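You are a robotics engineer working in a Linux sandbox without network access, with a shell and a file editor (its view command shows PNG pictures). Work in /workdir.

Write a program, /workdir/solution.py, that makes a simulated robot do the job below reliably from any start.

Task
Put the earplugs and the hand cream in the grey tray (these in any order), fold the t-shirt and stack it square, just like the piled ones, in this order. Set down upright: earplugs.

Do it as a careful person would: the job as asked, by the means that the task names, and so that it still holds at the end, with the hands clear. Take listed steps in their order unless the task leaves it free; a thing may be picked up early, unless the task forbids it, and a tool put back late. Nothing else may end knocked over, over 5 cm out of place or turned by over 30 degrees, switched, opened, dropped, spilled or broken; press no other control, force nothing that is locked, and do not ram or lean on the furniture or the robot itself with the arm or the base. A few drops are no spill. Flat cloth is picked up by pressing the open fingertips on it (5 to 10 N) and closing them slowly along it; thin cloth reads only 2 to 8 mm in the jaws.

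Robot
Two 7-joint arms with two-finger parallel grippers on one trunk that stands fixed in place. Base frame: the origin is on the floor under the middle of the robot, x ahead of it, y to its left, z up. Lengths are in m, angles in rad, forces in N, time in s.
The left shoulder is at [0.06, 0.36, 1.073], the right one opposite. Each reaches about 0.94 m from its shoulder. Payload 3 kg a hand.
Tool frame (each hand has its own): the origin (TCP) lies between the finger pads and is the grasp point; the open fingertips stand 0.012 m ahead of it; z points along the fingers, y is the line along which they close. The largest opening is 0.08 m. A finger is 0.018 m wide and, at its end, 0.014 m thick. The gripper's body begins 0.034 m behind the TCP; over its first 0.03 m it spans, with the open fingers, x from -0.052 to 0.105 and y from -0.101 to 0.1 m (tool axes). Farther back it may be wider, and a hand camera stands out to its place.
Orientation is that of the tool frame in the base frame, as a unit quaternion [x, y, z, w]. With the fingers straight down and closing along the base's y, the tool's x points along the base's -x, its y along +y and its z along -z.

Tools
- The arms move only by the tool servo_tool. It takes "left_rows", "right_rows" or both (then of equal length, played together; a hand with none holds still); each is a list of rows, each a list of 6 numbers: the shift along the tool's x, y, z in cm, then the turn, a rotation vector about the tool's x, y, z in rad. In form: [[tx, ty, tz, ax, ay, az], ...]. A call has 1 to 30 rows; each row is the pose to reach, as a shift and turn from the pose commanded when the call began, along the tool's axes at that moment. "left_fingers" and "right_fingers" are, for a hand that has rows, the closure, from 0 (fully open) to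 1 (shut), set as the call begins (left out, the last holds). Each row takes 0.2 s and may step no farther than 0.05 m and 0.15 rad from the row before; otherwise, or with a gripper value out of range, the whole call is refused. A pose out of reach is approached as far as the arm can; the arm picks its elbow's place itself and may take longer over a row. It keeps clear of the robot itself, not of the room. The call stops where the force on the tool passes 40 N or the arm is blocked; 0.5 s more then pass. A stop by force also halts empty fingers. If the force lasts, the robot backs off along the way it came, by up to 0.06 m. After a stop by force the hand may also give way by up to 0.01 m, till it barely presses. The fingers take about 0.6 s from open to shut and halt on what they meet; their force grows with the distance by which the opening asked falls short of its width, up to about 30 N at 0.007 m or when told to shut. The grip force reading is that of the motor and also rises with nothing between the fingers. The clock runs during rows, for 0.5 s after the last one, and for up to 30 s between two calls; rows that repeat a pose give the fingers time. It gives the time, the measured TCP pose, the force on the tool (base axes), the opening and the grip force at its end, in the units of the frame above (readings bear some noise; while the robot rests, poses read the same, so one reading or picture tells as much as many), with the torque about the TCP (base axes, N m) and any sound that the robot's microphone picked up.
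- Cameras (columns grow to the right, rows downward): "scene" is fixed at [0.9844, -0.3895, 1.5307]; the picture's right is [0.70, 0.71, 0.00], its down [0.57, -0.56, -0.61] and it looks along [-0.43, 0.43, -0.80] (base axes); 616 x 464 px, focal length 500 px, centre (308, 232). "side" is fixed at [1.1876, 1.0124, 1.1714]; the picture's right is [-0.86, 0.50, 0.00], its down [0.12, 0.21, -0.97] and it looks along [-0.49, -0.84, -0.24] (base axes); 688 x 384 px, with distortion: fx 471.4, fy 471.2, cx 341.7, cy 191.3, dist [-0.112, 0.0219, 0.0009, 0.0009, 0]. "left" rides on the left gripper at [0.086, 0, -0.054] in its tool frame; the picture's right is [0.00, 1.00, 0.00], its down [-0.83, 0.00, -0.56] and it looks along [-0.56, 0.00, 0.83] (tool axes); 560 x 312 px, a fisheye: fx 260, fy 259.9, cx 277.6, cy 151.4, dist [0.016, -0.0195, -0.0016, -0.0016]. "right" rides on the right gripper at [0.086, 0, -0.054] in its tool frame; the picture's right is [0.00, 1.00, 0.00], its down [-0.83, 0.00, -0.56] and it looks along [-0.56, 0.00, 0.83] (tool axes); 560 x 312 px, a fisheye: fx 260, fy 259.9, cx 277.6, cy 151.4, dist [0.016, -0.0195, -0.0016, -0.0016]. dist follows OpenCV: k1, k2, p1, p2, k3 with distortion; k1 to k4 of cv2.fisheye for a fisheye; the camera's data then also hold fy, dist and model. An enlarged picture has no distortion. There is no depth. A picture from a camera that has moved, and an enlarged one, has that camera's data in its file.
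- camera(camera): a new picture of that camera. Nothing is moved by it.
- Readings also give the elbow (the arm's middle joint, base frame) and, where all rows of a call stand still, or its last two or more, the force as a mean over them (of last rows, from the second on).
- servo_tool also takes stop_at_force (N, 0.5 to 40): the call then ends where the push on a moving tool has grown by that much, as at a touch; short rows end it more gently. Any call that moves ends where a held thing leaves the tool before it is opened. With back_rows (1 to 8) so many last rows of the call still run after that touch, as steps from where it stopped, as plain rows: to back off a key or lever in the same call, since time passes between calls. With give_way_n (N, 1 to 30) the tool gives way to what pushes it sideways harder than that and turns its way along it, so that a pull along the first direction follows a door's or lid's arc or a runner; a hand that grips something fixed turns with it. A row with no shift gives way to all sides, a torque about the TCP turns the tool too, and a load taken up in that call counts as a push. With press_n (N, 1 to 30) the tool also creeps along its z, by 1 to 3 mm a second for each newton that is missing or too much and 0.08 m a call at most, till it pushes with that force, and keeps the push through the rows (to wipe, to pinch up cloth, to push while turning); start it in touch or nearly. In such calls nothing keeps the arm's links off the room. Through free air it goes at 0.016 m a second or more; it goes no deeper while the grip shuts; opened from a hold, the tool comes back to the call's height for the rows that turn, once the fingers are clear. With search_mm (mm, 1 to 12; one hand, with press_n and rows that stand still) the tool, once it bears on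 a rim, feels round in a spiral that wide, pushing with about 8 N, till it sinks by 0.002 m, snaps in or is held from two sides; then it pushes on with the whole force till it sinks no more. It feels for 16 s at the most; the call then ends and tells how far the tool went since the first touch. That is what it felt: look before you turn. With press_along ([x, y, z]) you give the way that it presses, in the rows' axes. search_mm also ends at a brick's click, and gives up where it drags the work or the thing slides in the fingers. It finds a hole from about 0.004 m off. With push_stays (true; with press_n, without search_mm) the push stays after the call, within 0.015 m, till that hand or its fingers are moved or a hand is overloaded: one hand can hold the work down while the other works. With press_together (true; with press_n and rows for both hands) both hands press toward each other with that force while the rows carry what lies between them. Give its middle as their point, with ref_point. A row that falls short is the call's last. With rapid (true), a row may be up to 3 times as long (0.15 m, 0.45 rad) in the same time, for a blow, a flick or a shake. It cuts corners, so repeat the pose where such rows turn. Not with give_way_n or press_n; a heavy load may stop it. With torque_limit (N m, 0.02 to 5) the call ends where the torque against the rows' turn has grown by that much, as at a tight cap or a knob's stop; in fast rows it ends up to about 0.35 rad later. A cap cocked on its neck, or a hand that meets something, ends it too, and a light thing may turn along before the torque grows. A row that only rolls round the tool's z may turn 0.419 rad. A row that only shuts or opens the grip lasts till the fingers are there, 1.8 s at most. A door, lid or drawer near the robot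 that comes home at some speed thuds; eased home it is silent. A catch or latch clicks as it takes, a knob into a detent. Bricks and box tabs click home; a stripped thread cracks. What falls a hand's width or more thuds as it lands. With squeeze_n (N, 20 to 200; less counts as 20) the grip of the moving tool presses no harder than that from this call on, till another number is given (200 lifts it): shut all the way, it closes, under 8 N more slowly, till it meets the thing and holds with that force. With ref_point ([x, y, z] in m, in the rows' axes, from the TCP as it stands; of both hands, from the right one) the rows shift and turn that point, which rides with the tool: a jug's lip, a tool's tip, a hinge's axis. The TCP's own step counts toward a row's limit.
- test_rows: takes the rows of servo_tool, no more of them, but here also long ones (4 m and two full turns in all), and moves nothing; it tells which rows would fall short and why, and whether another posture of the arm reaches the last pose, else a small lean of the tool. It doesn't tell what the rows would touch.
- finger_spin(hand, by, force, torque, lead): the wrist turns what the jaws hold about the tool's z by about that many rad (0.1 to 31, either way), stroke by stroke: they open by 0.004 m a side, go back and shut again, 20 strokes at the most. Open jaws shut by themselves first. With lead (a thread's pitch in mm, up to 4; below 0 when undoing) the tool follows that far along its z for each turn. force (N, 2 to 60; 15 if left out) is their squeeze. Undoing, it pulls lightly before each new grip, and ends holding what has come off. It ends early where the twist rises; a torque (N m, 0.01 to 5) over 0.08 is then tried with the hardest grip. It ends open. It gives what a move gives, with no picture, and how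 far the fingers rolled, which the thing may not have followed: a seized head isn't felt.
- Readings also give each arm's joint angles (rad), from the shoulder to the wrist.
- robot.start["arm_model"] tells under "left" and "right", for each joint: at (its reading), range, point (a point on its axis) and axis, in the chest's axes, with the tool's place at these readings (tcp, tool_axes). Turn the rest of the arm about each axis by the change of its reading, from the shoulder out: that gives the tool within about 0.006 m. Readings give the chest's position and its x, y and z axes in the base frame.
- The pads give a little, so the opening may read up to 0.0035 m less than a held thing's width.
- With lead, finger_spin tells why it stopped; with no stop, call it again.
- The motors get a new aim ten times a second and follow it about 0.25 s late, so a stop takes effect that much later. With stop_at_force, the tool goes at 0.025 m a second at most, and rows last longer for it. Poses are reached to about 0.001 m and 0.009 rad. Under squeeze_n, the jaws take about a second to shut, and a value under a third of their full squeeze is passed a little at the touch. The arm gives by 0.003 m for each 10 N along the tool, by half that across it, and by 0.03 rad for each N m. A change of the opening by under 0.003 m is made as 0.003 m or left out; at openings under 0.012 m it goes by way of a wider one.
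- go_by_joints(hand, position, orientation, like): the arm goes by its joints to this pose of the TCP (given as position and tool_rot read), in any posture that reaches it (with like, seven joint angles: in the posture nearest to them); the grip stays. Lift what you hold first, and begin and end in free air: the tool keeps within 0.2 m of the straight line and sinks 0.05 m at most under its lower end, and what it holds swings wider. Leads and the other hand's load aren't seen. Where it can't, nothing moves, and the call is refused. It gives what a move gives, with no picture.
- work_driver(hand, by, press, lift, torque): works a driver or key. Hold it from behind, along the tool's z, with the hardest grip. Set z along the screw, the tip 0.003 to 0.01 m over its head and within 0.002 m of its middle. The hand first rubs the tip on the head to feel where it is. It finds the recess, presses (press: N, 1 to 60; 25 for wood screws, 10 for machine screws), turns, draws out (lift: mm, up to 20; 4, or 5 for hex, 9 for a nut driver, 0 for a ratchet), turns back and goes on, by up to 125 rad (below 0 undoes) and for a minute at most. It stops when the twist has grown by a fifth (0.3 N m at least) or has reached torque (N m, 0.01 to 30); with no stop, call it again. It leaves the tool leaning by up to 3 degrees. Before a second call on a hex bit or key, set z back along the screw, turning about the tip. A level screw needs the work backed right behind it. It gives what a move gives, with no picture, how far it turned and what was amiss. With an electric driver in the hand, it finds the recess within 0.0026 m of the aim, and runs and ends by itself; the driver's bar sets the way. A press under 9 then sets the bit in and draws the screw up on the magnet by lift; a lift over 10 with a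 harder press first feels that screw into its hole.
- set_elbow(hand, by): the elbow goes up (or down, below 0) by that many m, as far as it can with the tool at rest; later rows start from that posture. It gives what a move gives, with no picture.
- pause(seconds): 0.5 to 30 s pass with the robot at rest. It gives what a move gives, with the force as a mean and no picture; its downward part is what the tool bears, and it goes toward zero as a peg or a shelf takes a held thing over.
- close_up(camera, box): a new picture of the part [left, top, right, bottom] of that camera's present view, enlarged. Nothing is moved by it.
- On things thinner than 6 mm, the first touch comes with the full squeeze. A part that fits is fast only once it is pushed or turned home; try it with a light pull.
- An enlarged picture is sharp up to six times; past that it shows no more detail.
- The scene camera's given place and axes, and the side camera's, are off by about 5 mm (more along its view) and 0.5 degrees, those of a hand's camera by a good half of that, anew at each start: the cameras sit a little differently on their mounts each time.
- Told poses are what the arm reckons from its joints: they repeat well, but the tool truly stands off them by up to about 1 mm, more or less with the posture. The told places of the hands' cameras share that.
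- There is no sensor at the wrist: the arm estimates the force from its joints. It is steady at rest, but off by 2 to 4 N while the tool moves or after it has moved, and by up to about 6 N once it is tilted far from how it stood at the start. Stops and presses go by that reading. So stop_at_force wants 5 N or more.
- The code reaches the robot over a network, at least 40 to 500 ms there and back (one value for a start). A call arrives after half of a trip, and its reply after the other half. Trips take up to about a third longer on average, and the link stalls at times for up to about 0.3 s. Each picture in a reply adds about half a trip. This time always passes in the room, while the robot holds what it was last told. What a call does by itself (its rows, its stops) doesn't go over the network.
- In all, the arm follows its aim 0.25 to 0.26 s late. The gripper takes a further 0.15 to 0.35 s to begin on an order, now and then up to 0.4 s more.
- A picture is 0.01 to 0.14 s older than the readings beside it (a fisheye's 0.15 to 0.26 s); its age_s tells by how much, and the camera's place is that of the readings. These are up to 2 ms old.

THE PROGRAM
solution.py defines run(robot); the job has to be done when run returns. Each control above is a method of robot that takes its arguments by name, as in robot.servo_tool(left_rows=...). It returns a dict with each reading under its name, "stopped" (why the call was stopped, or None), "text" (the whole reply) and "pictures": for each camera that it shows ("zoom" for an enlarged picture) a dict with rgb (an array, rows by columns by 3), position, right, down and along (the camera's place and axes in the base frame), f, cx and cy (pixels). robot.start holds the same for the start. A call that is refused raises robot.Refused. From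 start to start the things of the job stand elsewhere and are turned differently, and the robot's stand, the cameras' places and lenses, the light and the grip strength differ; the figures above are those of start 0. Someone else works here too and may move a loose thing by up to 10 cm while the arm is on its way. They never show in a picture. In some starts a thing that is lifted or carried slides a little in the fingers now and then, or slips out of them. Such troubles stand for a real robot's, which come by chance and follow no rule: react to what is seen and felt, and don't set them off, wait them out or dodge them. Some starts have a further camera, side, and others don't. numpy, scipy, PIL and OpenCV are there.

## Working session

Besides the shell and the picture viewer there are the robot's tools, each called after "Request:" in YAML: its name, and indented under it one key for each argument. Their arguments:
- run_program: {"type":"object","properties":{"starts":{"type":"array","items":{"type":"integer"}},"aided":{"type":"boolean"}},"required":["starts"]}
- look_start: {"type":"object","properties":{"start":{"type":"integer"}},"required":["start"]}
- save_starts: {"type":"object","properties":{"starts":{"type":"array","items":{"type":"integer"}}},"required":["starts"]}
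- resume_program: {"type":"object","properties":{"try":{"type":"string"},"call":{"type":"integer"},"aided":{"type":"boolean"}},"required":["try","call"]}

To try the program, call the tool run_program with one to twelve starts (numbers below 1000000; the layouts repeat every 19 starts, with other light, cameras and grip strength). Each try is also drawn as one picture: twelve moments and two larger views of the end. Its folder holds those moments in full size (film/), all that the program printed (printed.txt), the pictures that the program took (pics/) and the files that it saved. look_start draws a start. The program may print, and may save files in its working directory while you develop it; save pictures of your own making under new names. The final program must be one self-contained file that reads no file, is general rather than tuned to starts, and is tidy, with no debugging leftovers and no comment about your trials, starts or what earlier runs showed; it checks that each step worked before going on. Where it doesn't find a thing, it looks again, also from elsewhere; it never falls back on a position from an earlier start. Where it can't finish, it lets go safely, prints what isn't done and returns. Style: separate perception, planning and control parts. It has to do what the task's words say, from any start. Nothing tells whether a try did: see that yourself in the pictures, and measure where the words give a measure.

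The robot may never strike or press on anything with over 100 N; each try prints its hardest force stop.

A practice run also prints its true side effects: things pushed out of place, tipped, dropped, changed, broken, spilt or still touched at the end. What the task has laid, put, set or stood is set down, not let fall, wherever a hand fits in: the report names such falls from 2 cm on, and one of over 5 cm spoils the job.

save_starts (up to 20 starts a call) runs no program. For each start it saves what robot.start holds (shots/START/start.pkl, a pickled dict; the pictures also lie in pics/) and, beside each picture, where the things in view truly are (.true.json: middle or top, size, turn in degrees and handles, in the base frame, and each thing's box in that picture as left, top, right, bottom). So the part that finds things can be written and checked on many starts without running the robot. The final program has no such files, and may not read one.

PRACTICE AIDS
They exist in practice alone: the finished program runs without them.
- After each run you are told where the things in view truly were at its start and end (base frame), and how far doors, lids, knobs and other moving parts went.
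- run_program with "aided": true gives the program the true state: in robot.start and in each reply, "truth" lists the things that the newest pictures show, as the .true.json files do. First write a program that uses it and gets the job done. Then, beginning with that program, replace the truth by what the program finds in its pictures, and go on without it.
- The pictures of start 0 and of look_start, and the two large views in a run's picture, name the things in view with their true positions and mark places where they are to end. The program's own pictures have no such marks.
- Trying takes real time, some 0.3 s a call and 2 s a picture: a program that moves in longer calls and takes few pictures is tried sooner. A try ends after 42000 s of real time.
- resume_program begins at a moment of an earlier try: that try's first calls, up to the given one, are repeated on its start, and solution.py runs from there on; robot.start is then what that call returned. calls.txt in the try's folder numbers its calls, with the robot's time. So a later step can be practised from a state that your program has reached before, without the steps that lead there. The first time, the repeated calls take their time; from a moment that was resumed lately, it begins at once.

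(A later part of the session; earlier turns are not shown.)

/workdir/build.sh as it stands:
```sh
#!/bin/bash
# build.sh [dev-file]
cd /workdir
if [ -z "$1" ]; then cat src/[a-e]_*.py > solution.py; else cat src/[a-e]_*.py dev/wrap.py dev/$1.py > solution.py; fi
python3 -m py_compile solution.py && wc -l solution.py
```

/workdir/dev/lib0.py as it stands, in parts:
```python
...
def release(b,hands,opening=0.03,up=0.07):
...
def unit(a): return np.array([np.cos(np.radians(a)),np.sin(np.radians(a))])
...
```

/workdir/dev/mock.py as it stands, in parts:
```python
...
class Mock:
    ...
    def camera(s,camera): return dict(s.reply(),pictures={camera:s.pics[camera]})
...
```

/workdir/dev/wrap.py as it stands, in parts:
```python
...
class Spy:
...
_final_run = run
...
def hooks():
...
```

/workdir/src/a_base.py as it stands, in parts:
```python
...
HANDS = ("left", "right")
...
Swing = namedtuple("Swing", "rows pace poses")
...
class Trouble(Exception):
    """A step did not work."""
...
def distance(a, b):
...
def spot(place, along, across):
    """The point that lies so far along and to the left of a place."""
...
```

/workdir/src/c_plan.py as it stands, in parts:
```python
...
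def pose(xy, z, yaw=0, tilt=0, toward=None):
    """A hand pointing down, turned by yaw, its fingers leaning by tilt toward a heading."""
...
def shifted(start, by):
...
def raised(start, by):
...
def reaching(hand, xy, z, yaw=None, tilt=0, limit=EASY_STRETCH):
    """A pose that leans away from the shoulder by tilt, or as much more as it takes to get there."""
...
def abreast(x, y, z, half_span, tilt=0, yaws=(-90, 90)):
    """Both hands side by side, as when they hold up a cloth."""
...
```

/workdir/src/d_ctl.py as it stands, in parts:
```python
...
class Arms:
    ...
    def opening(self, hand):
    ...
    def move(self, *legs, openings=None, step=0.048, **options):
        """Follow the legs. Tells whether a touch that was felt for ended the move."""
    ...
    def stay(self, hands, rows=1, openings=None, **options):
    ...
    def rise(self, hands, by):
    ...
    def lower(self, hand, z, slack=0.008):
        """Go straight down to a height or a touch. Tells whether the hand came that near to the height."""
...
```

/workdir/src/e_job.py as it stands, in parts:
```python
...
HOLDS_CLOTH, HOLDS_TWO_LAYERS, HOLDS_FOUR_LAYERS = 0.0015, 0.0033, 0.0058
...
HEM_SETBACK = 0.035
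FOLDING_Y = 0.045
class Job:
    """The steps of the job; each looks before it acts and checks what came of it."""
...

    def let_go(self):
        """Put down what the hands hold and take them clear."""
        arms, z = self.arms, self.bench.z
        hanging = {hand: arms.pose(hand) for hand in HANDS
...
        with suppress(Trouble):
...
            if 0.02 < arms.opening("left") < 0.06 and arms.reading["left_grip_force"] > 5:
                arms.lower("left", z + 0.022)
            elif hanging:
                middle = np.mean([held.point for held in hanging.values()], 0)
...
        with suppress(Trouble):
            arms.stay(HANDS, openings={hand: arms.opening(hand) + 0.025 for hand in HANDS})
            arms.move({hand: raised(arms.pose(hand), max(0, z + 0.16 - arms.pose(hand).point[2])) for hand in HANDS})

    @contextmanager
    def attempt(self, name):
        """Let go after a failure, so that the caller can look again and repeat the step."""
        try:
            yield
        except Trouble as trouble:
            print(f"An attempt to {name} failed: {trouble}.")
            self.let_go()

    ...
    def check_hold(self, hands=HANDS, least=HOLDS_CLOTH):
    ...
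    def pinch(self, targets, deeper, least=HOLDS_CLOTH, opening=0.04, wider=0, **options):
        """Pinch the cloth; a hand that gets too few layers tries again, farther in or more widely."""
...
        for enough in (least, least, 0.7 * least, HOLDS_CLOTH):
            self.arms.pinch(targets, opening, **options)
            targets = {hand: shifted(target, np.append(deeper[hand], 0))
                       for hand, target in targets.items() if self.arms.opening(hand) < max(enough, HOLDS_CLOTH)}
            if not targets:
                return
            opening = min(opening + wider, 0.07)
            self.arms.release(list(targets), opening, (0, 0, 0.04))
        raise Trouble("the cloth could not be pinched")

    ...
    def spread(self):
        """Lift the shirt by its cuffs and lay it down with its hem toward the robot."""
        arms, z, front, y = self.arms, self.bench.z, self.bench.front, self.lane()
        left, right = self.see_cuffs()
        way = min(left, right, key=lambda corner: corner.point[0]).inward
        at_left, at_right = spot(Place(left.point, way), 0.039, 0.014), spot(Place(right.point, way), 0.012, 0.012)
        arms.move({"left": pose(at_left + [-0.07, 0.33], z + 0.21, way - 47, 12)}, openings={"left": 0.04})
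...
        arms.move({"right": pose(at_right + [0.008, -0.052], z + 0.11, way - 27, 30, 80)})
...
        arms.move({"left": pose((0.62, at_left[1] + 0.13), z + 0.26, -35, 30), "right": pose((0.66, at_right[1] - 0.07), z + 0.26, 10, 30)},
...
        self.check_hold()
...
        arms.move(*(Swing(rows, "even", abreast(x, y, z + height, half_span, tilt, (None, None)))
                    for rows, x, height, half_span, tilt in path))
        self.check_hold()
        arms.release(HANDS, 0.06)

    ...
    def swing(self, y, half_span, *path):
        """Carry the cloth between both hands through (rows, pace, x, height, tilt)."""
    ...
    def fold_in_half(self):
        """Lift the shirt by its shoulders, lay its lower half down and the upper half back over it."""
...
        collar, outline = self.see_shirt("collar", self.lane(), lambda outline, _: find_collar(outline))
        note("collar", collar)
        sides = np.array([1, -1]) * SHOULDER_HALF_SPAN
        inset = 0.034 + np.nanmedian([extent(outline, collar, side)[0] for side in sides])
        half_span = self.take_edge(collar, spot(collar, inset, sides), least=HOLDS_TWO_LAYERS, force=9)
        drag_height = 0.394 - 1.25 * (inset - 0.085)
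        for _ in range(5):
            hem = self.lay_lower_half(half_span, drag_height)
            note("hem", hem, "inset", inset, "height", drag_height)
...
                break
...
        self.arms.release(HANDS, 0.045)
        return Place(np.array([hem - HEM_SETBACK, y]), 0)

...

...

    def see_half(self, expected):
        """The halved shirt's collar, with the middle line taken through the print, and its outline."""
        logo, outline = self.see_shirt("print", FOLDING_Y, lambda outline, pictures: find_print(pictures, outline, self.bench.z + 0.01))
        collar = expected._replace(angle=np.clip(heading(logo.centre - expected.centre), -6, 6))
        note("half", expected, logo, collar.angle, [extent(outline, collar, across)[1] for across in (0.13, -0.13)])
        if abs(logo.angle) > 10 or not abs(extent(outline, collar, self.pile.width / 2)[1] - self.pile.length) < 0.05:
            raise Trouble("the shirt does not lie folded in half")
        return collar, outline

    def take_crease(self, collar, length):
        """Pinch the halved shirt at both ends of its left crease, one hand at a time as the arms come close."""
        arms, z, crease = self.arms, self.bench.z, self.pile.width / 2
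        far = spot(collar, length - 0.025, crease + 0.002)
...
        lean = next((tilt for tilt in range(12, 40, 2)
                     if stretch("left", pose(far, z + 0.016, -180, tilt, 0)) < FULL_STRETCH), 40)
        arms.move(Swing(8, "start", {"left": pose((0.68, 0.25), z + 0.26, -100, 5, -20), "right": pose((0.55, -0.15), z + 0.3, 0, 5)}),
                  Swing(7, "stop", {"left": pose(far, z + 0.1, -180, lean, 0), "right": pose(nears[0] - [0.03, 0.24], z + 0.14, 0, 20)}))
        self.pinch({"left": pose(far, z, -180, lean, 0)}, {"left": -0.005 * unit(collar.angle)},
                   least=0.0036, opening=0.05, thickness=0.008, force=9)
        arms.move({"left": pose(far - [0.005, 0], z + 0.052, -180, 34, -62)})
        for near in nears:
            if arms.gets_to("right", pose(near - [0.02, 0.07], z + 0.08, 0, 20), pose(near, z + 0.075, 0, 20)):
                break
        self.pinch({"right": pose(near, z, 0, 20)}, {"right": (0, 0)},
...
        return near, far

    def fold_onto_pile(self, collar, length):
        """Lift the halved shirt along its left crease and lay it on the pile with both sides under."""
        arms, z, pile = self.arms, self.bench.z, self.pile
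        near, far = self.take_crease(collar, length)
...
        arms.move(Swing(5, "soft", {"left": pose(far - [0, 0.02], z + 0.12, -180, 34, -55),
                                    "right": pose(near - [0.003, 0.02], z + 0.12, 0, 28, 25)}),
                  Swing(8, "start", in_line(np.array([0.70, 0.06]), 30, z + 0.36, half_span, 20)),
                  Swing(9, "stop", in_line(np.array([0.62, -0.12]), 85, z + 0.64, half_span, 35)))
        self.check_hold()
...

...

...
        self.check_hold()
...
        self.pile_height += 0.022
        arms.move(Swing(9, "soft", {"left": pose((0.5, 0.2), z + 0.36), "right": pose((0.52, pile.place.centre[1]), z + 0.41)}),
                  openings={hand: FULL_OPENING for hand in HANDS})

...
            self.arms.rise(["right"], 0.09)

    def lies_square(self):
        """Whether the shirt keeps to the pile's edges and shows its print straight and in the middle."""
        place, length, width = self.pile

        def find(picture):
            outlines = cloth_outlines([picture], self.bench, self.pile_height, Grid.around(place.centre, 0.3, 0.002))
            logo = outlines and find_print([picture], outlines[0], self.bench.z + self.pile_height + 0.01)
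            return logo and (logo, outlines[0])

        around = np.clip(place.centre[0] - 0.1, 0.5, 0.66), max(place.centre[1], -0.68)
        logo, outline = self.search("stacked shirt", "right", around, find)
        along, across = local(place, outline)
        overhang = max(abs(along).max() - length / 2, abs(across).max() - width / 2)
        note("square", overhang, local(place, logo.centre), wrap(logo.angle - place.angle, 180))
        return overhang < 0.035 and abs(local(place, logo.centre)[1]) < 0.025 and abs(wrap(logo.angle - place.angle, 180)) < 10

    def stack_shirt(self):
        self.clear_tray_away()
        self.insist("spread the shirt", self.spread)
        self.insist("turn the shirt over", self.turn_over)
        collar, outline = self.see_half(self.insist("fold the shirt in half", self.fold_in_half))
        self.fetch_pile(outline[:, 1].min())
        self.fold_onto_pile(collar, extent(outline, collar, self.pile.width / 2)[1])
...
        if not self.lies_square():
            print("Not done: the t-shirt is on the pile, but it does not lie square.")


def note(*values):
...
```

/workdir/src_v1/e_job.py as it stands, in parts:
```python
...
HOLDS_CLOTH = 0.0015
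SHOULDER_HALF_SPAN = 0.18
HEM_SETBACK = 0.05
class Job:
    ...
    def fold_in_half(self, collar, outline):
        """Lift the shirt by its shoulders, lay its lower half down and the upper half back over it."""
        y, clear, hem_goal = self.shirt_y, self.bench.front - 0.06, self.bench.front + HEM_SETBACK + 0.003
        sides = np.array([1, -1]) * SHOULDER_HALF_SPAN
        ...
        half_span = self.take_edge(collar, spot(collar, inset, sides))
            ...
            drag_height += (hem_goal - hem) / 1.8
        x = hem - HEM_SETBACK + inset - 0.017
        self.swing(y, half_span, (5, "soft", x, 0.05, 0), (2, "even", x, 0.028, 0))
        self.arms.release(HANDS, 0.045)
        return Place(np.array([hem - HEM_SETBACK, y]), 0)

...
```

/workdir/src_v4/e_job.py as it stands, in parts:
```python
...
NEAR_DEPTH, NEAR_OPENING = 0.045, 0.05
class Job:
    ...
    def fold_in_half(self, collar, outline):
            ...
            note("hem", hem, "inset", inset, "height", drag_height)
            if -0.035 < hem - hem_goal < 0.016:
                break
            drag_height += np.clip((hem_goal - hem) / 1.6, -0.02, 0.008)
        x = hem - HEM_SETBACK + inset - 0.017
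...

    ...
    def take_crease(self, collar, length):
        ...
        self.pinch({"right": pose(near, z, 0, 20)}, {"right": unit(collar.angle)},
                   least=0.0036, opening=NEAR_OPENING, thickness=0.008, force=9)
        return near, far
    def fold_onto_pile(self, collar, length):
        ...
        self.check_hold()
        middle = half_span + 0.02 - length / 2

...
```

```bash
cd /workdir && python3 - <<'E'
p='src/e_job.py'; s=open(p).read()
def rep(a,b,cnt=1):
    global s
    assert s.count(a)>=1,a
    s=s.replace(a,b,cnt)
def between(a,b,new):
    global s
    i=s.index(a); j=s.index(b,i) if b else len(s)
    s=s[:i]+new+s[j:]
if 'CUFF_HALF_SPAN' not in s:
  rep('NEAR_DEPTH, NEAR_OPENING, LAY_ROWS, LAY_TURN = 0.048, 0.05, 12, 1.8\n','')
  rep('SHOULDER_HALF_SPAN = 0.18','CUFF_HALF_SPAN, SHOULDER_HALF_SPAN = 0.338, 0.18')
  rep('HEM_SETBACK + NEAR_DEPTH - np.array([0, 0.008, 0.016, 0.024])','HEM_SETBACK + np.array([0.048, 0.04, 0.032, 0.024])')
  rep('opening=NEAR_OPENING','opening=0.05')
  between('    def let_go','    @contextmanager','''    def let_go(self):
        """Put down what the hands hold and take them clear."""
        arms, z = self.arms, self.bench.z
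        hanging = {hand: arms.pose(hand) for hand in HANDS
                   if HOLDS_CLOTH <= arms.opening(hand) < 0.012 and arms.pose(hand).point[2] > z + 0.15}
        with suppress(Trouble):
            arms.stay(HANDS, openings={hand: 0.04 for hand in HANDS if arms.opening(hand) < HOLDS_CLOTH})
            if 0.02 < arms.opening("left") < 0.06 and arms.reading["left_grip_force"] > 5:
                arms.lower("left", z + 0.022)
            elif hanging:
                middle = np.mean([held.point for held in hanging.values()], 0)
                y = np.clip(middle[1], -0.05, 0.1)
                arms.move(*({hand: shifted(held, (self.bench.front + ahead, y, z + height) - middle)
                             for hand, held in hanging.items()} for ahead, height in ((0.15, 0.6), (0.25, 0.4), (0.2, 0.13))))
        with suppress(Trouble):
            arms.stay(HANDS, openings={hand: arms.opening(hand) + 0.025 for hand in HANDS})
            arms.move({hand: raised(arms.pose(hand), max(0, z + 0.16 - arms.pose(hand).point[2])) for hand in HANDS})

''')
  rep('''        for enough in (least, least, 0.7''','''        if any(target.point[0] < self.bench.front + 0.01 for target in targets.values()):
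            raise Trouble("the cloth hangs over the table's edge")
        for enough in (least, least, 0.7''')
  between('        arms.move({"left": pose((0.62, at_left[1] + 0.13)','        self.check_hold()\n        arms.release(HANDS, 0.06)','''        wide = CUFF_HALF_SPAN
        arms.move({"left": pose((0.62, at_left[1] + 0.13), z + 0.26, -35, 30), "right": pose((0.66, at_right[1] - 0.07), z + 0.26, 10, 30)},
                  {"left": pose((0.62, y + 0.18), z + 0.51, -25, 45), "right": pose((0.62, y - wide), z + 0.51, 0, 45)},
                  {"left": pose((0.56, y + wide), z + 0.66, -15, 55), "right": pose((0.56, y - wide), z + 0.66, -5, 55)})
        self.check_hold()
        path = ((3, front - 0.05, 0.59, wide, 45), (5, front - 0.05, 0.36, wide, 30), (8, 0.84, 0.24, wide, 30),
                (3, 0.89, 0.33, wide, 40), (6, 0.87, 0.07, 0.30, 22))
        arms.move(*(Swing(rows, "even", abreast(x, y, z + height, half_span, tilt, (None, None)))
                    for rows, x, height, half_span, tilt in path))
''')
  rep('y, hem_goal = FOLDING_Y, self.bench.front + 0.04','y, hem_goal = FOLDING_Y, self.bench.front + 0.045')
  rep('if -0.035 < hem - hem_goal < 0.016:','if -0.04 < hem - hem_goal < 0.016:')
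  rep('(hem_goal - hem) / 1.6','(hem_goal - hem) / 2.4')
  rep('''        x = hem - HEM_SETBACK + inset - 0.017
        self.swing(y, half_span, (5, "soft", x + 0.005, 0.075, 0), (3, "even", x, 0.028, 0))
''','''        self.lay_shoulders(half_span, hem - HEM_SETBACK + inset - 0.017)
''')
  rep('''    def see_half(self''','''    def lay_shoulders(self, half_span, x):
        self.swing(FOLDING_Y, half_span, (5, "soft", x + 0.005, 0.075, 0), (3, "even", x, 0.028, 0))

    def see_half(self''')
  between('        # The shoulder that hangs','        arms.move(Swing(5, "soft", {"left": pose(far','''        half_span = distance(near, far) / 2 + 0.003
''')
  between('        middle = half_span + 0.02 - length / 2','        self.pile_height += 0.022','''        alongs = 0.02 - length / 2 + np.array([0, 2 * half_span])

        def over_pile(tilt, *spots):
            """Each hand so far in from the pile's right edge and so high above its top."""
            return {hand: reaching(hand, spot(pile.place, along, inward - pile.width / 2), z + self.pile_height + height,
                                   pile.place.angle + yaw, tilt, 0.70)
                    for hand, along, yaw, (inward, height) in zip(HANDS, alongs, (0, 180), spots)}

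        # The doubled lower end, in the left hand, needs more cloth for its creases than the shoulders do.
        above = over_pile(30, (0.02, 0.56), (0.025, 0.56))
        arms.move(Swing(9, "soft", above), Swing(4, "even", above))
        arms.move(Swing(12, "soft", over_pile(20, (0.288, 0.279), (0.283, 0.268))))
        arms.move(Swing(12, "soft", over_pile(0, (0.011, 0.04), (0.027, 0.04))))
        self.check_hold()
        arms.release(HANDS, 0.04, np.append(-0.02 * unit(pile.place.angle + 30), 0.08))
''')
  rep('''    def lies_square(self''','''    def pat_crease(self):
        """Press down the roll that has formed along the pile's left edge."""
        place, top = self.pile.place, self.bench.z + self.pile_height
        for along in (-0.11, 0.03):
            pressed = pose(spot(place, along, self.pile.width / 2 - 0.03), top + 0.004, place.angle + 90)
            self.arms.move(*({"right": raised(pressed, gap)} for gap in (0.09, 0.05)), openings={"right": 0.06})
            self.arms.move({"right": pressed}, stop_at_force=7)
            self.arms.rise(["right"], 0.09)

    def lies_square(self''')
  rep('''        if not self.lies_square():''','''        self.pat_crease()
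        if not self.lies_square():''')
  open(p,'w').write(s)
E
grep -h "# pat" runs/046_start*/log.txt
cat > dev/r_var.py <<'E'
import os as _os
PATHS = dict(A=(0.085, (5, "soft", 0.005, 0.075), (3, "even", 0, 0.028)),
             E=(0.118, (5, "soft", 0.005, 0.075), (3, "even", 0, 0.028)),
             G=(0.085, (5, "soft", 0, 0.11), (4, "even", 0, 0.028)),
             D=(0.085, (5, "soft", 0.03, 0.075), (3, "even", 0, 0.028)),
             F=(0.085, (2, "even", -0.005, 0.10), (1, "even", 0, 0.028)),
             B=(0.085, (5, "soft", -0.012, 0.11), (4, "even", 0.008, 0.028), (2, "even", 0, 0.024)),
             C=(0.085, (5, "soft", -0.015, 0.11), (4, "even", 0.025, 0.03), (3, "even", 0, 0.022)))
def dev(robot):
    s = int(_os.getcwd().split('start')[-1]); v = 'GB'[s % 2]
    note('variant', v)
    def go(job, half_span, x, k):
        pre, *path = PATHS[k]
        job.swing(FOLDING_Y, half_span, (2, "soft", x + pre, 0.16, 0))
        job.swing(FOLDING_Y, half_span, *[(r, p, x + dx, h, 0) for r, p, dx, h in path])
        t = [t for t in job.robot.camera(camera='left')['truth'] if 'neck' in t]
        if t: note('FLAP', k, round(x, 3), round(100 * (x - t[0]['neck'][0]), 1), t[0]['neck'][2])
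    inner, first = Job.lay_lower_half, [True]
    def lay_lower_half(job, half_span, h):
        if first:
            first.pop(); hem = inner(job, half_span, h + 0.004); note('trial hem', hem)
            x = max(hem, 0.545) + 0.033
            for k in PATHS:
                go(job, half_span, x, k)
                job.swing(FOLDING_Y, half_span, (4, "even", x + 0.1, 0.18, 0))
        return inner(job, half_span, h)
    Job.lay_lower_half = lay_lower_half
    Job.lay_shoulders = lambda job, half_span, x: go(job, half_span, x, v)
    pat = Job.pat_crease
    def run(job): job.lies_square(); pat(job)
    Job.pat_crease = run
    hooks()
    _final_run(Spy(robot))
E
./build.sh r_var
```

```text
   # pat [ 0.681 -0.293  0.802]
   # pat [ 0.738 -0.411  0.803]
   # pat [ 0.683 -0.297  0.807]
   # pat [ 0.744 -0.413  0.802]
   # pat [ 0.684 -0.299  0.8  ]
   # pat [ 0.739 -0.416  0.8  ]
1434 solution.py
```

```bash
cd /workdir && ls && wc -l src/*.py dev/r_var.py && cat dev/r_var.py
```

```text
__pycache__
build.sh
dev
pics
runs
shots
solution.py
src
src_v1
src_v2
src_v3
src_v4
start0
v
   91 src/a_base.py
  411 src/b_see.py
  202 src/c_plan.py
  122 src/d_ctl.py
  484 src/e_job.py
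   33 dev/r_var.py
 1343 total
import os as _os
PATHS = dict(A=(0.085, (5, "soft", 0.005, 0.075), (3, "even", 0, 0.028)),
             E=(0.118, (5, "soft", 0.005, 0.075), (3, "even", 0, 0.028)),
             G=(0.085, (5, "soft", 0, 0.11), (4, "even", 0, 0.028)),
             D=(0.085, (5, "soft", 0.03, 0.075), (3, "even", 0, 0.028)),
             F=(0.085, (2, "even", -0.005, 0.10), (1, "even", 0, 0.028)),
             B=(0.085, (5, "soft", -0.012, 0.11), (4, "even", 0.008, 0.028), (2, "even", 0, 0.024)),
             C=(0.085, (5, "soft", -0.015, 0.11), (4, "even", 0.025, 0.03), (3, "even", 0, 0.022)))
def dev(robot):
    s = int(_os.getcwd().split('start')[-1]); v = 'GB'[s % 2]
    note('variant', v)
    def go(job, half_span, x, k):
        pre, *path = PATHS[k]
        job.swing(FOLDING_Y, half_span, (2, "soft", x + pre, 0.16, 0))
        job.swing(FOLDING_Y, half_span, *[(r, p, x + dx, h, 0) for r, p, dx, h in path])
        t = [t for t in job.robot.camera(camera='left')['truth'] if 'neck' in t]
        if t: note('FLAP', k, round(x, 3), round(100 * (x - t[0]['neck'][0]), 1), t[0]['neck'][2])
    inner, first = Job.lay_lower_half, [True]
    def lay_lower_half(job, half_span, h):
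        if first:
            first.pop(); hem = inner(job, half_span, h + 0.004); note('trial hem', hem)
            x = max(hem, 0.545) + 0.033
            for k in PATHS:
                go(job, half_span, x, k)
                job.swing(FOLDING_Y, half_span, (4, "even", x + 0.1, 0.18, 0))
        return inner(job, half_span, h)
    Job.lay_lower_half = lay_lower_half
    Job.lay_shoulders = lambda job, half_span, x: go(job, half_span, x, v)
    pat = Job.pat_crease
    def run(job): job.lies_square(); pat(job)
    Job.pat_crease = run
    hooks()
    _final_run(Spy(robot))
```

```bash
cd /workdir && cat src/e_job.py
```

```text
# ------------------------------------------------------------------------------------- the job

HOLDS_CLOTH, HOLDS_TWO_LAYERS, HOLDS_FOUR_LAYERS = 0.0015, 0.0033, 0.0058
CUFF_HALF_SPAN, SHOULDER_HALF_SPAN = 0.338, 0.18
HEM_SETBACK = 0.035
FOLDING_Y = 0.045


class Job:
    """The steps of the job; each looks before it acts and checks what came of it."""

    def __init__(self, robot):
        self.robot, self.arms = robot, Arms(robot)
        self.bench = Bench(ROUGH_BENCH_HEIGHT, None, None)
        self.mount_shift = {hand: np.zeros(3) for hand in HANDS}
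        self.pile = self.pile_home = self.tray = self.tray_home = None
        self.pile_height = ROUGH_PILE_HEIGHT

    def let_go(self):
        """Put down what the hands hold and take them clear."""
        arms, z = self.arms, self.bench.z
        hanging = {hand: arms.pose(hand) for hand in HANDS
                   if HOLDS_CLOTH <= arms.opening(hand) < 0.012 and arms.pose(hand).point[2] > z + 0.15}
        with suppress(Trouble):
            arms.stay(HANDS, openings={hand: 0.04 for hand in HANDS if arms.opening(hand) < HOLDS_CLOTH})
            if 0.02 < arms.opening("left") < 0.06 and arms.reading["left_grip_force"] > 5:
                arms.lower("left", z + 0.022)
            elif hanging:
                middle = np.mean([held.point for held in hanging.values()], 0)
                y = np.clip(middle[1], -0.05, 0.1)
                arms.move(*({hand: shifted(held, (self.bench.front + ahead, y, z + height) - middle)
                             for hand, held in hanging.items()} for ahead, height in ((0.15, 0.6), (0.25, 0.4), (0.2, 0.13))))
        with suppress(Trouble):
            arms.stay(HANDS, openings={hand: arms.opening(hand) + 0.025 for hand in HANDS})
            arms.move({hand: raised(arms.pose(hand), max(0, z + 0.16 - arms.pose(hand).point[2])) for hand in HANDS})

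    @contextmanager
    def attempt(self, name):
        """Let go after a failure, so that the caller can look again and repeat the step."""
        try:
            yield
        except Trouble as trouble:
            print(f"An attempt to {name} failed: {trouble}.")
            self.let_go()

    def insist(self, name, step):
        for _ in range(2):
            with self.attempt(name):
                return step()
        raise Trouble(f"it was not possible to {name}")

    # Looking

    def picture(self, hand):
        data = self.robot.camera(camera=hand)["pictures"][hand]
        return Picture(data, self.arms.opening(hand), self.bench.z, self.mount_shift[hand])

    def look_from(self, height, **spots):
        """Take the named hands, open, above these spots and get a picture from each."""
        self.arms.move({hand: reaching(hand, np.asarray(xy), self.bench.z + height, 0) for hand, xy in spots.items()},
                       openings={hand: FULL_OPENING for hand in spots})
        for hand in spots:
            self.arms.unwind(hand)
        return [self.picture(hand) for hand in spots]

    def search(self, name, hand, around, find, height=0.42):
        """Look for a thing from above a spot and, if it does not show, from elsewhere."""
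        for *shift, scale in ((0, 0, 1), (0.05, -0.1, 1), (-0.03, 0.1, 1), (-0.04, 0, 0.6), (-0.04, -0.15, 0.6), (0.06, 0, 0.6)):
            found = find(*self.look_from(max(0.2, height * scale), **{hand: np.add(around, shift)}))
            if found:
                return found
        raise Trouble(f"the {name} was not found")

    def see_pile(self, expected):
        around = np.clip(expected.centre[0] - 0.14, 0.5, 0.64), max(expected.centre[1], -0.68)
        self.pile = self.search("pile", "right", around, lambda picture: follow_pile(
            picture, self.bench, self.pile._replace(place=expected), self.pile_height))
        return self.pile.place

    def see_shirt(self, name, y, find):
        """Look for a feature of the shirt with both hands and, if it does not show, from elsewhere."""
        for x, apart, height in ((0.56, 0.17, 0.36), (0.62, 0.2, 0.42), (0.53, 0.15, 0.3)):
            pictures = self.look_from(height, left=(x, y + apart), right=(x, y - apart))
            outlines = cloth_outlines(pictures, self.bench, 0.004, pile=self.pile)
            found = outlines and find(outlines[0], pictures)
            if found:
                return found, outlines[0]
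        raise Trouble(f"the shirt's {name} was not found")

    def survey(self):
        """Calibrate the hand cameras and measure the table and the pile."""
        for x, height in ((0.6, 0.40), (0.56, 0.43), (0.62, 0.36)):
            pictures = self.look_from(height, left=(x, 0.25), right=(x, -0.55))
            shifts = [find_mount_shift(picture, self.arms.pose(hand)) for hand, picture in zip(HANDS, pictures)]
            if all(shift is not None for shift in shifts):
                break
        self.mount_shift.update({hand: shift for hand, shift in zip(HANDS, shifts) if shift is not None})
        self.bench = self.search("table", "left", (0.53, 0.25), lambda picture: find_bench([picture], self.bench.z))
        bare = find_bare_spot([self.picture("left")], self.bench)
        self.arms.move({"left": pose(bare, self.bench.z + 0.1)}, openings={"left": 0.02})
        self.arms.move({"left": pose(bare, self.bench.z + 0.025)}, stop_at_force=8)
        self.arms.move({"left": raised(self.arms.pose("left"), -0.03)}, step=0.0015, stop_at_force=6)
        self.arms.touch_down(["left"], 9)
        self.bench = self.bench._replace(z=self.arms.pose("left").point[2] - FINGERTIP)
        self.arms.rise(["left"], 0.12)
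        self.pile = self.search("pile", "right", (0.62, -0.58), lambda picture: find_pile(picture, self.bench), 0.46)
        self.pile_home = self.pile.place

    # Jars and tray

    def see_jars(self):
        """Look for the tray and the jars. Tells how the jars lie and where there is cloth."""
        jars, trays, cloth = dict.fromkeys(JARS), [], []

        def find(picture):
            jars.update({jar: find_jar(picture, self.bench, jar) for jar in JARS if not jars[jar]})
            trays.extend(filter(None, [find_tray(picture, self.bench)]))
            cloth.extend(cloth_outlines([picture], self.bench, 0.01))
            return trays and all(jars.values())

        y = max(self.bench.left - 0.33, self.tray.centre[1] - 0.05 if self.tray else 0)
        self.search("tray or a jar", "left", (0.62, y), find, 0.36)
        self.tray = trays[0]
        return jars, cloth

    def fill_tray(self):
        """Handle one jar at a time, looking anew each time, until both stand in the tray."""
        for _ in range(12):
            jars, cloth = self.see_jars()
            waiting = [jar for jar, lie in jars.items() if lie.tip or not in_tray(jar, lie.centre, self.tray)]
            if not waiting:
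                return
            jar = waiting[0]
            with self.attempt(f"move the {jar.name}"):
                if jars[jar].tip:
                    self.stand_up(jar, jars[jar])
                else:
                    self.put_in_tray(jar, jars, cloth)
        raise Trouble("the jars did not get into the tray")

    def pick(self, jar, lie, grasp, opening=FULL_OPENING):
        """Take a jar, checking on the way that it is still there. Tells where it was taken."""
        arms = self.arms
        for gap, leeway in ((0.12, 0.025), (0.055, 0.012)):
            arms.move({"left": raised(grasp, gap)}, openings={"left": opening})
            seen = find_jar(self.picture("left"), self.bench, jar)
            if not seen or distance(seen.centre, lie.centre) > leeway or seen.tip == 90 != lie.tip:
                raise Trouble("it is no longer where it was")
            grasp, lie = shifted(grasp, np.append(seen.centre - lie.centre, 0)), seen
        arms.move({"left": raised(grasp, 0.035)})
        if not arms.lower("left", grasp.point[2]):
            raise Trouble("the fingers met something")
        arms.set_fingers(["left"], 0, squeeze_n=25)
        if arms.opening("left") < 0.025:
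            raise Trouble("the grasp missed")
        return grasp

    def put_in_tray(self, jar, jars, cloth):
        """Carry a standing jar over the tray's wall and set it down; if that fails, take it back."""
        arms, other = self.arms, next(other for other in JARS if other != jar)
        slot = plan_slot(jar, self.tray, other, jars[other].centre)
        walls = evenly(np.repeat(rectangle(self.tray, TRAY_LENGTH, TRAY_WIDTH), 5, 0))
        obstacles = np.vstack([jars[other].centre + other.radius * unit(np.arange(0, 360, 30)), walls, *cloth])
        plan = plan_jar_move(jars[jar].centre, slot, self.bench.z + jar.grip, obstacles)
        if plan is None:
            raise Trouble("it is out of reach")
        grasp, goal = self.pick(jar, jars[jar], plan[0]), plan[1]
        passes_other = distance(np.linspace(grasp.point[:2], slot.centre, 20), jars[other].centre).min() < 0.075
        lift = max(TRAY_HEIGHT, other.height * passes_other) + 0.014
        for start, end in ((grasp, goal), (goal, grasp)):
            arms.move({"left": raised(start, lift)}, {"left": raised(end, lift)}, step=0.025)
            if arms.lower("left", end.point[2], slack=0.016):
                break
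        arms.release(["left"], arms.opening("left") + 0.012, (0, 0, 0.1))

    def stand_up(self, jar, lie):
        """Take a fallen jar one step toward standing: to a bare corner, or through a quarter turn there."""
        arms, z = self.arms, self.bench.z + jar.radius
        corner = np.array([self.bench.front + 0.1, self.bench.left - 0.1])
        if lie.tip == 180:
            grasp = self.pick(jar, lie, reaching("left", lie.centre, self.bench.z + jar.grip, -90))
            goal = pose(corner, z + 0.014, 180, 60, 0)
        elif distance(lie.centre, corner) > 0.06 or abs(lie.angle) > 25:
            yaw = wrap(lie.angle + 135, 180) - 45
            grasp = self.pick(jar, lie, reaching("left", lie.centre, z + 0.016, yaw), jar.height + 0.02)
            goal = pose(corner, z + 0.012, yaw - lie.angle)
        else:
            grasp = self.pick(jar, lie, pose(spot(lie, jar.height / 2 - 0.013, 0), z, lie.angle + 180))
            goal = pose(corner, self.bench.z + jar.height - 0.012, 180, 66, 0)
        lift = 0.042 if distance(lie.centre, corner) > 0.06 else 0.025
        arms.move({"left": raised(grasp, lift)}, {"left": raised(goal, lift)}, step=0.03)
        arms.lower("left", goal.point[2])
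        arms.release(["left"], arms.opening("left") + 0.02, -0.06 * goal.axes[:, 2])
        arms.rise(["left"], 0.1)

    def slide_tray(self, goal):
        """Slide the tray by one of its walls, so slowly that the jars in it stay as they stand."""
        arms = self.arms
        for _ in range(6):
            jars, _ = self.see_jars()
            if distance(self.tray.centre, goal.centre) < 0.02 and abs(self.tray.angle - goal.angle) < 10:
                return
            point = plan_tray_hold(self.tray, jars)
            hold, target = (pose(spot(tray, *point), self.bench.z + 0.021, tray.angle) for tray in (self.tray, goal))
            with self.attempt("slide the tray"):
                arms.move({"left": raised(hold, 0.1)}, {"left": raised(hold, 0.04)}, openings={"left": 0.028})
                if arms.lower("left", hold.point[2]):
                    arms.set_fingers(["left"], 0, squeeze_n=20)
                    arms.move({"left": raised(target, arms.pose("left").point[2] - target.point[2])}, step=0.002)
                    self.tray = goal
                arms.release(["left"], 0.025, (0, 0, 0.1))
        raise Trouble("the tray could not be slid")

    def clear_tray_away(self):
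        self.tray_home = self.tray
        self.slide_tray(Place(np.array([np.clip(self.tray.centre[0], 0.66, 0.76), min(self.bench.left - 0.06, 0.47)]), 0))
        self.fill_tray()

    def return_tray(self):
        self.slide_tray(self.tray_home)
        self.fill_tray()

    # Pile

    def fetch_pile(self, left_limit):
        """Slide the pile to where both hands reach it, keeping it to the right of a limit."""
        goal = Place(np.array([self.bench.front + 0.095, -0.43]), -68)
        place = self.see_pile(self.pile.place)
        for _ in range(6):
            turn = wrap(goal.angle - place.angle)
            if distance(place.centre, goal.centre) < 0.015 and abs(turn) < 7:
                return
            aim = goal._replace(angle=place.angle + turn * (abs(turn) > 5))
            with self.attempt("slide the pile"):
                way = plan_drag(self.pile, aim, self.bench, left_limit)
                self.pile_height = self.arms.drag("right", way, self.bench.z + self.pile_height) - self.bench.z
                place = aim
            place = self.see_pile(place)
        raise Trouble("the pile could not be slid")

    def return_pile(self):
        """Push the pile home by its rim, since pressing on it would shift the shirt that it carries."""
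        home, bare = self.pile_home, self.pile
        if misplacement(self.see_pile(bare.place), bare.place) < 0.05:
            self.pile = bare
        for _ in range(5):
            miss = misplacement(self.pile.place, home)
            fingers, end = min((plan_push(self.pile, home, way) for way in (0, -90)), key=lambda plan: misplacement(plan[1], home))
            note("push", self.pile.place, fingers[0], fingers[-1], end, "home", home)
            if miss < 0.02 or misplacement(end, home) > miss - 0.008:
                break
            with self.attempt("push the pile"):
                self.arms.push("right", fingers, self.bench.z)
            self.see_pile(end)
        if misplacement(self.pile.place, home) > 0.045:
            raise Trouble("the pile could not be put back")

    # Shirt

    def check_hold(self, hands=HANDS, least=HOLDS_CLOTH):
        for hand in hands:
            if self.arms.opening(hand) < least:
                raise Trouble(f"the {hand} hand does not hold the cloth")

    def pinch(self, targets, deeper, least=HOLDS_CLOTH, opening=0.04, wider=0, **options):
        """Pinch the cloth; a hand that gets too few layers tries again, farther in or more widely."""
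        if any(target.point[0] < self.bench.front + 0.01 for target in targets.values()):
            raise Trouble("the cloth hangs over the table's edge")
        for enough in (least, least, 0.7 * least, HOLDS_CLOTH):
            self.arms.pinch(targets, opening, **options)
            targets = {hand: shifted(target, np.append(deeper[hand], 0))
                       for hand, target in targets.items() if self.arms.opening(hand) < max(enough, HOLDS_CLOTH)}
            if not targets:
                return
            opening = min(opening + wider, 0.07)
            self.arms.release(list(targets), opening, (0, 0, 0.04))
        raise Trouble("the cloth could not be pinched")

    def lane(self):
        """The middle of the free stretch of table between the pile and the tray."""
        pile_edge = rectangle(*self.pile)[:, 1].max()
        return np.clip((pile_edge + self.tray.centre[1] - TRAY_WIDTH / 2) / 2, -0.01, 0.03)

    def see_cuffs(self):
        def find_roughly(picture):
            outlines = cloth_outlines([picture], self.bench, 0.006, pile=self.pile)
            return outlines and find_cuffs(outlines[0])

        def find_closely(picture):
            outlines = cloth_outlines([picture], self.bench, 0.006, Grid.around(middle, 0.2, 0.001), self.pile)
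            return outlines and find_cuffs(outlines[0])

        rough = self.search("shirt's cuffs", "right", (0.56, self.pile.place.centre[1] + 0.42), find_roughly, 0.3)
        middle = (rough[0].point + rough[1].point) / 2
        return self.search("shirt's cuffs", "right", middle - [0.04, 0], find_closely, 0.2)

    def spread(self):
        """Lift the shirt by its cuffs and lay it down with its hem toward the robot."""
        arms, z, front, y = self.arms, self.bench.z, self.bench.front, self.lane()
        left, right = self.see_cuffs()
        way = min(left, right, key=lambda corner: corner.point[0]).inward
        at_left, at_right = spot(Place(left.point, way), 0.039, 0.014), spot(Place(right.point, way), 0.012, 0.012)
        arms.move({"left": pose(at_left + [-0.07, 0.33], z + 0.21, way - 47, 12)}, openings={"left": 0.04})
        self.pinch({"right": pose(at_right, z, way - 27)}, {"right": 0.01 * unit(way + 45)}, thickness=0.008)
        arms.move({"right": pose(at_right + [0.008, -0.052], z + 0.11, way - 27, 30, 80)})
        self.pinch({"left": pose(at_left, z, way - 47, 12)}, {"left": 0.01 * unit(way)})
        wide = CUFF_HALF_SPAN
        arms.move({"left": pose((0.62, at_left[1] + 0.13), z + 0.26, -35, 30), "right": pose((0.66, at_right[1] - 0.07), z + 0.26, 10, 30)},
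                  {"left": pose((0.62, y + 0.18), z + 0.51, -25, 45), "right": pose((0.62, y - wide), z + 0.51, 0, 45)},
                  {"left": pose((0.56, y + wide), z + 0.66, -15, 55), "right": pose((0.56, y - wide), z + 0.66, -5, 55)})
        self.check_hold()
        path = ((3, front - 0.05, 0.59, wide, 45), (5, front - 0.05, 0.36, wide, 30), (8, 0.84, 0.24, wide, 30),
                (3, 0.89, 0.33, wide, 40), (6, 0.87, 0.07, 0.30, 22))
        arms.move(*(Swing(rows, "even", abreast(x, y, z + height, half_span, tilt, (None, None)))
                    for rows, x, height, half_span, tilt in path))
        self.check_hold()
        arms.release(HANDS, 0.06)

    def take_edge(self, place, points, **options):
        """Pinch two points of an edge that faces the robot. Tells how far apart to hold them, halved."""
        self.pinch({hand: pose(point, self.bench.z, place.angle + yaw) for hand, point, yaw in zip(HANDS, points, (-90, 90))},
                   {hand: 0.01 * unit(place.angle + way) for hand, way in zip(HANDS, (-60, 60))}, **options)
        return distance(*(self.arms.pose(hand).point for hand in HANDS)) / 2 + 0.003

    def swing(self, y, half_span, *path):
        """Carry the cloth between both hands through (rows, pace, x, height, tilt)."""
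        self.arms.move(*(Swing(rows, pace, abreast(x, y, self.bench.z + height, half_span, tilt))
                         for rows, pace, x, height, tilt in path))
        self.check_hold()

    def turn_over(self):
        """Lift the shirt by its hem and lay it down, other side up, with its collar toward the robot."""
        y, clear = self.lane(), self.bench.front - 0.06
        (hem, length), _ = self.see_shirt("hem", y, lambda outline, _: find_hem(outline))
        note("hem edge", hem, length)
        half_span = self.take_edge(hem, spot(hem, 0.03, np.array([1, -1]) * (length / 2 - 0.015)))
        self.swing(y, half_span, (7, "start", 0.62, 0.36, 10), (7, "stop", 0.58, 0.72, 40))
        self.swing(y, half_span, (3, "soft", clear, 0.68, 35), (6, "soft", clear, 0.31, 10), (10, "soft", 0.86, 0.45, 40),
                   (2, "even", 0.86, 0.45, 40), (10, "soft", 0.86, 0.06, 15))
        self.arms.release(HANDS, 0.05)

    def fold_in_half(self):
        """Lift the shirt by its shoulders, lay its lower half down and the upper half back over it."""
        y, hem_goal = FOLDING_Y, self.bench.front + 0.045
        collar, outline = self.see_shirt("collar", self.lane(), lambda outline, _: find_collar(outline))
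        note("collar", collar)
        sides = np.array([1, -1]) * SHOULDER_HALF_SPAN
        inset = 0.034 + np.nanmedian([extent(outline, collar, side)[0] for side in sides])
        half_span = self.take_edge(collar, spot(collar, inset, sides), least=HOLDS_TWO_LAYERS, force=9)
        drag_height = 0.394 - 1.25 * (inset - 0.085)
        for _ in range(5):
            hem = self.lay_lower_half(half_span, drag_height)
            note("hem", hem, "inset", inset, "height", drag_height)
            if -0.04 < hem - hem_goal < 0.016:
                break
            drag_height += np.clip((hem_goal - hem) / 2.4, -0.02, 0.008)
        self.lay_shoulders(half_span, hem - HEM_SETBACK + inset - 0.017)
        self.arms.release(HANDS, 0.045)
        return Place(np.array([hem - HEM_SETBACK, y]), 0)

    def lay_lower_half(self, half_span, drag_height):
        """Draw the hanging shirt over the table's edge and begin to fold it back. Tells where the hem lies."""
        y, clear = FOLDING_Y, self.bench.front - 0.06
        self.swing(y, half_span, (7, "start", 0.62, 0.36, 10), (7, "stop", 0.58, 0.70, 40))
        self.swing(y, half_span, (3, "soft", clear, 0.66, 35), (6, "soft", clear, 0.22, 10), (8, "soft", 0.87, 0.20, 30),
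                   (5, "soft", 0.87, drag_height, 40))
        self.swing(y, half_span, (4, "soft", 0.895, 0.28, 35), (7, "soft", 0.70, 0.16, 0))
        return find_laid_hem([self.picture(hand) for hand in HANDS], self.bench, y)

    def lay_shoulders(self, half_span, x):
        self.swing(FOLDING_Y, half_span, (5, "soft", x + 0.005, 0.075, 0), (3, "even", x, 0.028, 0))

    def see_half(self, expected):
        """The halved shirt's collar, with the middle line taken through the print, and its outline."""
        logo, outline = self.see_shirt("print", FOLDING_Y, lambda outline, pictures: find_print(pictures, outline, self.bench.z + 0.01))
        collar = expected._replace(angle=np.clip(heading(logo.centre - expected.centre), -6, 6))
        note("half", expected, logo, collar.angle, [extent(outline, collar, across)[1] for across in (0.13, -0.13)])
        if abs(logo.angle) > 10 or not abs(extent(outline, collar, self.pile.width / 2)[1] - self.pile.length) < 0.05:
            raise Trouble("the shirt does not lie folded in half")
        return collar, outline

    def take_crease(self, collar, length):
        """Pinch the halved shirt at both ends of its left crease, one hand at a time as the arms come close."""
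        arms, z, crease = self.arms, self.bench.z, self.pile.width / 2
        far = spot(collar, length - 0.025, crease + 0.002)
        nears = spot(collar, HEM_SETBACK + np.array([0.048, 0.04, 0.032, 0.024]), crease + 0.014)
        lean = next((tilt for tilt in range(12, 40, 2)
                     if stretch("left", pose(far, z + 0.016, -180, tilt, 0)) < FULL_STRETCH), 40)
        arms.move(Swing(8, "start", {"left": pose((0.68, 0.25), z + 0.26, -100, 5, -20), "right": pose((0.55, -0.15), z + 0.3, 0, 5)}),
                  Swing(7, "stop", {"left": pose(far, z + 0.1, -180, lean, 0), "right": pose(nears[0] - [0.03, 0.24], z + 0.14, 0, 20)}))
        self.pinch({"left": pose(far, z, -180, lean, 0)}, {"left": -0.005 * unit(collar.angle)},
                   least=0.0036, opening=0.05, thickness=0.008, force=9)
        arms.move({"left": pose(far - [0.005, 0], z + 0.052, -180, 34, -62)})
        for near in nears:
            if arms.gets_to("right", pose(near - [0.02, 0.07], z + 0.08, 0, 20), pose(near, z + 0.075, 0, 20)):
                break
        self.pinch({"right": pose(near, z, 0, 20)}, {"right": (0, 0)},
                   least=HOLDS_FOUR_LAYERS, opening=0.05, wider=0.01, thickness=0.008, force=9)
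        return near, far

    def fold_onto_pile(self, collar, length):
        """Lift the halved shirt along its left crease and lay it on the pile with both sides under."""
        arms, z, pile = self.arms, self.bench.z, self.pile
        near, far = self.take_crease(collar, length)
        half_span = distance(near, far) / 2 + 0.003
        arms.move(Swing(5, "soft", {"left": pose(far - [0, 0.02], z + 0.12, -180, 34, -55),
                                    "right": pose(near - [0.003, 0.02], z + 0.12, 0, 28, 25)}),
                  Swing(8, "start", in_line(np.array([0.70, 0.06]), 30, z + 0.36, half_span, 20)),
                  Swing(9, "stop", in_line(np.array([0.62, -0.12]), 85, z + 0.64, half_span, 35)))
        self.check_hold()
        alongs = 0.02 - length / 2 + np.array([0, 2 * half_span])

        def over_pile(tilt, *spots):
            """Each hand so far in from the pile's right edge and so high above its top."""
            return {hand: reaching(hand, spot(pile.place, along, inward - pile.width / 2), z + self.pile_height + height,
                                   pile.place.angle + yaw, tilt, 0.70)
                    for hand, along, yaw, (inward, height) in zip(HANDS, alongs, (0, 180), spots)}

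        # The doubled lower end, in the left hand, needs more cloth for its creases than the shoulders do.
        above = over_pile(30, (0.02, 0.56), (0.025, 0.56))
        arms.move(Swing(9, "soft", above), Swing(4, "even", above))
        arms.move(Swing(12, "soft", over_pile(20, (0.288, 0.279), (0.283, 0.268))))
        arms.move(Swing(12, "soft", over_pile(0, (0.011, 0.04), (0.027, 0.04))))
        self.check_hold()
        arms.release(HANDS, 0.04, np.append(-0.02 * unit(pile.place.angle + 30), 0.08))
        self.pile_height += 0.022
        arms.move(Swing(9, "soft", {"left": pose((0.5, 0.2), z + 0.36), "right": pose((0.52, pile.place.centre[1]), z + 0.41)}),
                  openings={hand: FULL_OPENING for hand in HANDS})

    def pat_crease(self):
        """Press down the roll that has formed along the pile's left edge."""
        place, top = self.pile.place, self.bench.z + self.pile_height
        for along in (-0.11, 0.03):
            pressed = pose(spot(place, along, self.pile.width / 2 - 0.03), top + 0.004, place.angle + 90)
            self.arms.move(*({"right": raised(pressed, gap)} for gap in (0.09, 0.05)), openings={"right": 0.06})
            self.arms.move({"right": pressed}, stop_at_force=7)
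            self.arms.rise(["right"], 0.09)

    def lies_square(self):
        """Whether the shirt keeps to the pile's edges and shows its print straight and in the middle."""
        place, length, width = self.pile

        def find(picture):
            outlines = cloth_outlines([picture], self.bench, self.pile_height, Grid.around(place.centre, 0.3, 0.002))
            logo = outlines and find_print([picture], outlines[0], self.bench.z + self.pile_height + 0.01)
            return logo and (logo, outlines[0])

        around = np.clip(place.centre[0] - 0.1, 0.5, 0.66), max(place.centre[1], -0.68)
        logo, outline = self.search("stacked shirt", "right", around, find)
        along, across = local(place, outline)
        overhang = max(abs(along).max() - length / 2, abs(across).max() - width / 2)
        note("square", overhang, local(place, logo.centre), wrap(logo.angle - place.angle, 180))
        return overhang < 0.035 and abs(local(place, logo.centre)[1]) < 0.025 and abs(wrap(logo.angle - place.angle, 180)) < 10

    def stack_shirt(self):
        self.clear_tray_away()
        self.insist("spread the shirt", self.spread)
        self.insist("turn the shirt over", self.turn_over)
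        collar, outline = self.see_half(self.insist("fold the shirt in half", self.fold_in_half))
        self.fetch_pile(outline[:, 1].min())
        self.fold_onto_pile(collar, extent(outline, collar, self.pile.width / 2)[1])
        self.pat_crease()
        if not self.lies_square():
            print("Not done: the t-shirt is on the pile, but it does not lie square.")


def note(*values):
    print(*values)


def run(robot):
    job = Job(robot)
    steps = [("find the table and the pile", job.survey),
             ("put the earplugs and the hand cream in the tray", job.fill_tray),
             ("fold the t-shirt and stack it", job.stack_shirt),
             ("put the tray back", job.return_tray),
             ("put the pile back", job.return_pile)]
    for index, (_, step) in enumerate(steps):
        try:
            step()
        except Trouble as trouble:
            job.let_go()
            print(f"Stopped, since {trouble}. Not done: " + "; ".join(name for name, _ in steps[index:]) + ".")
            return
```

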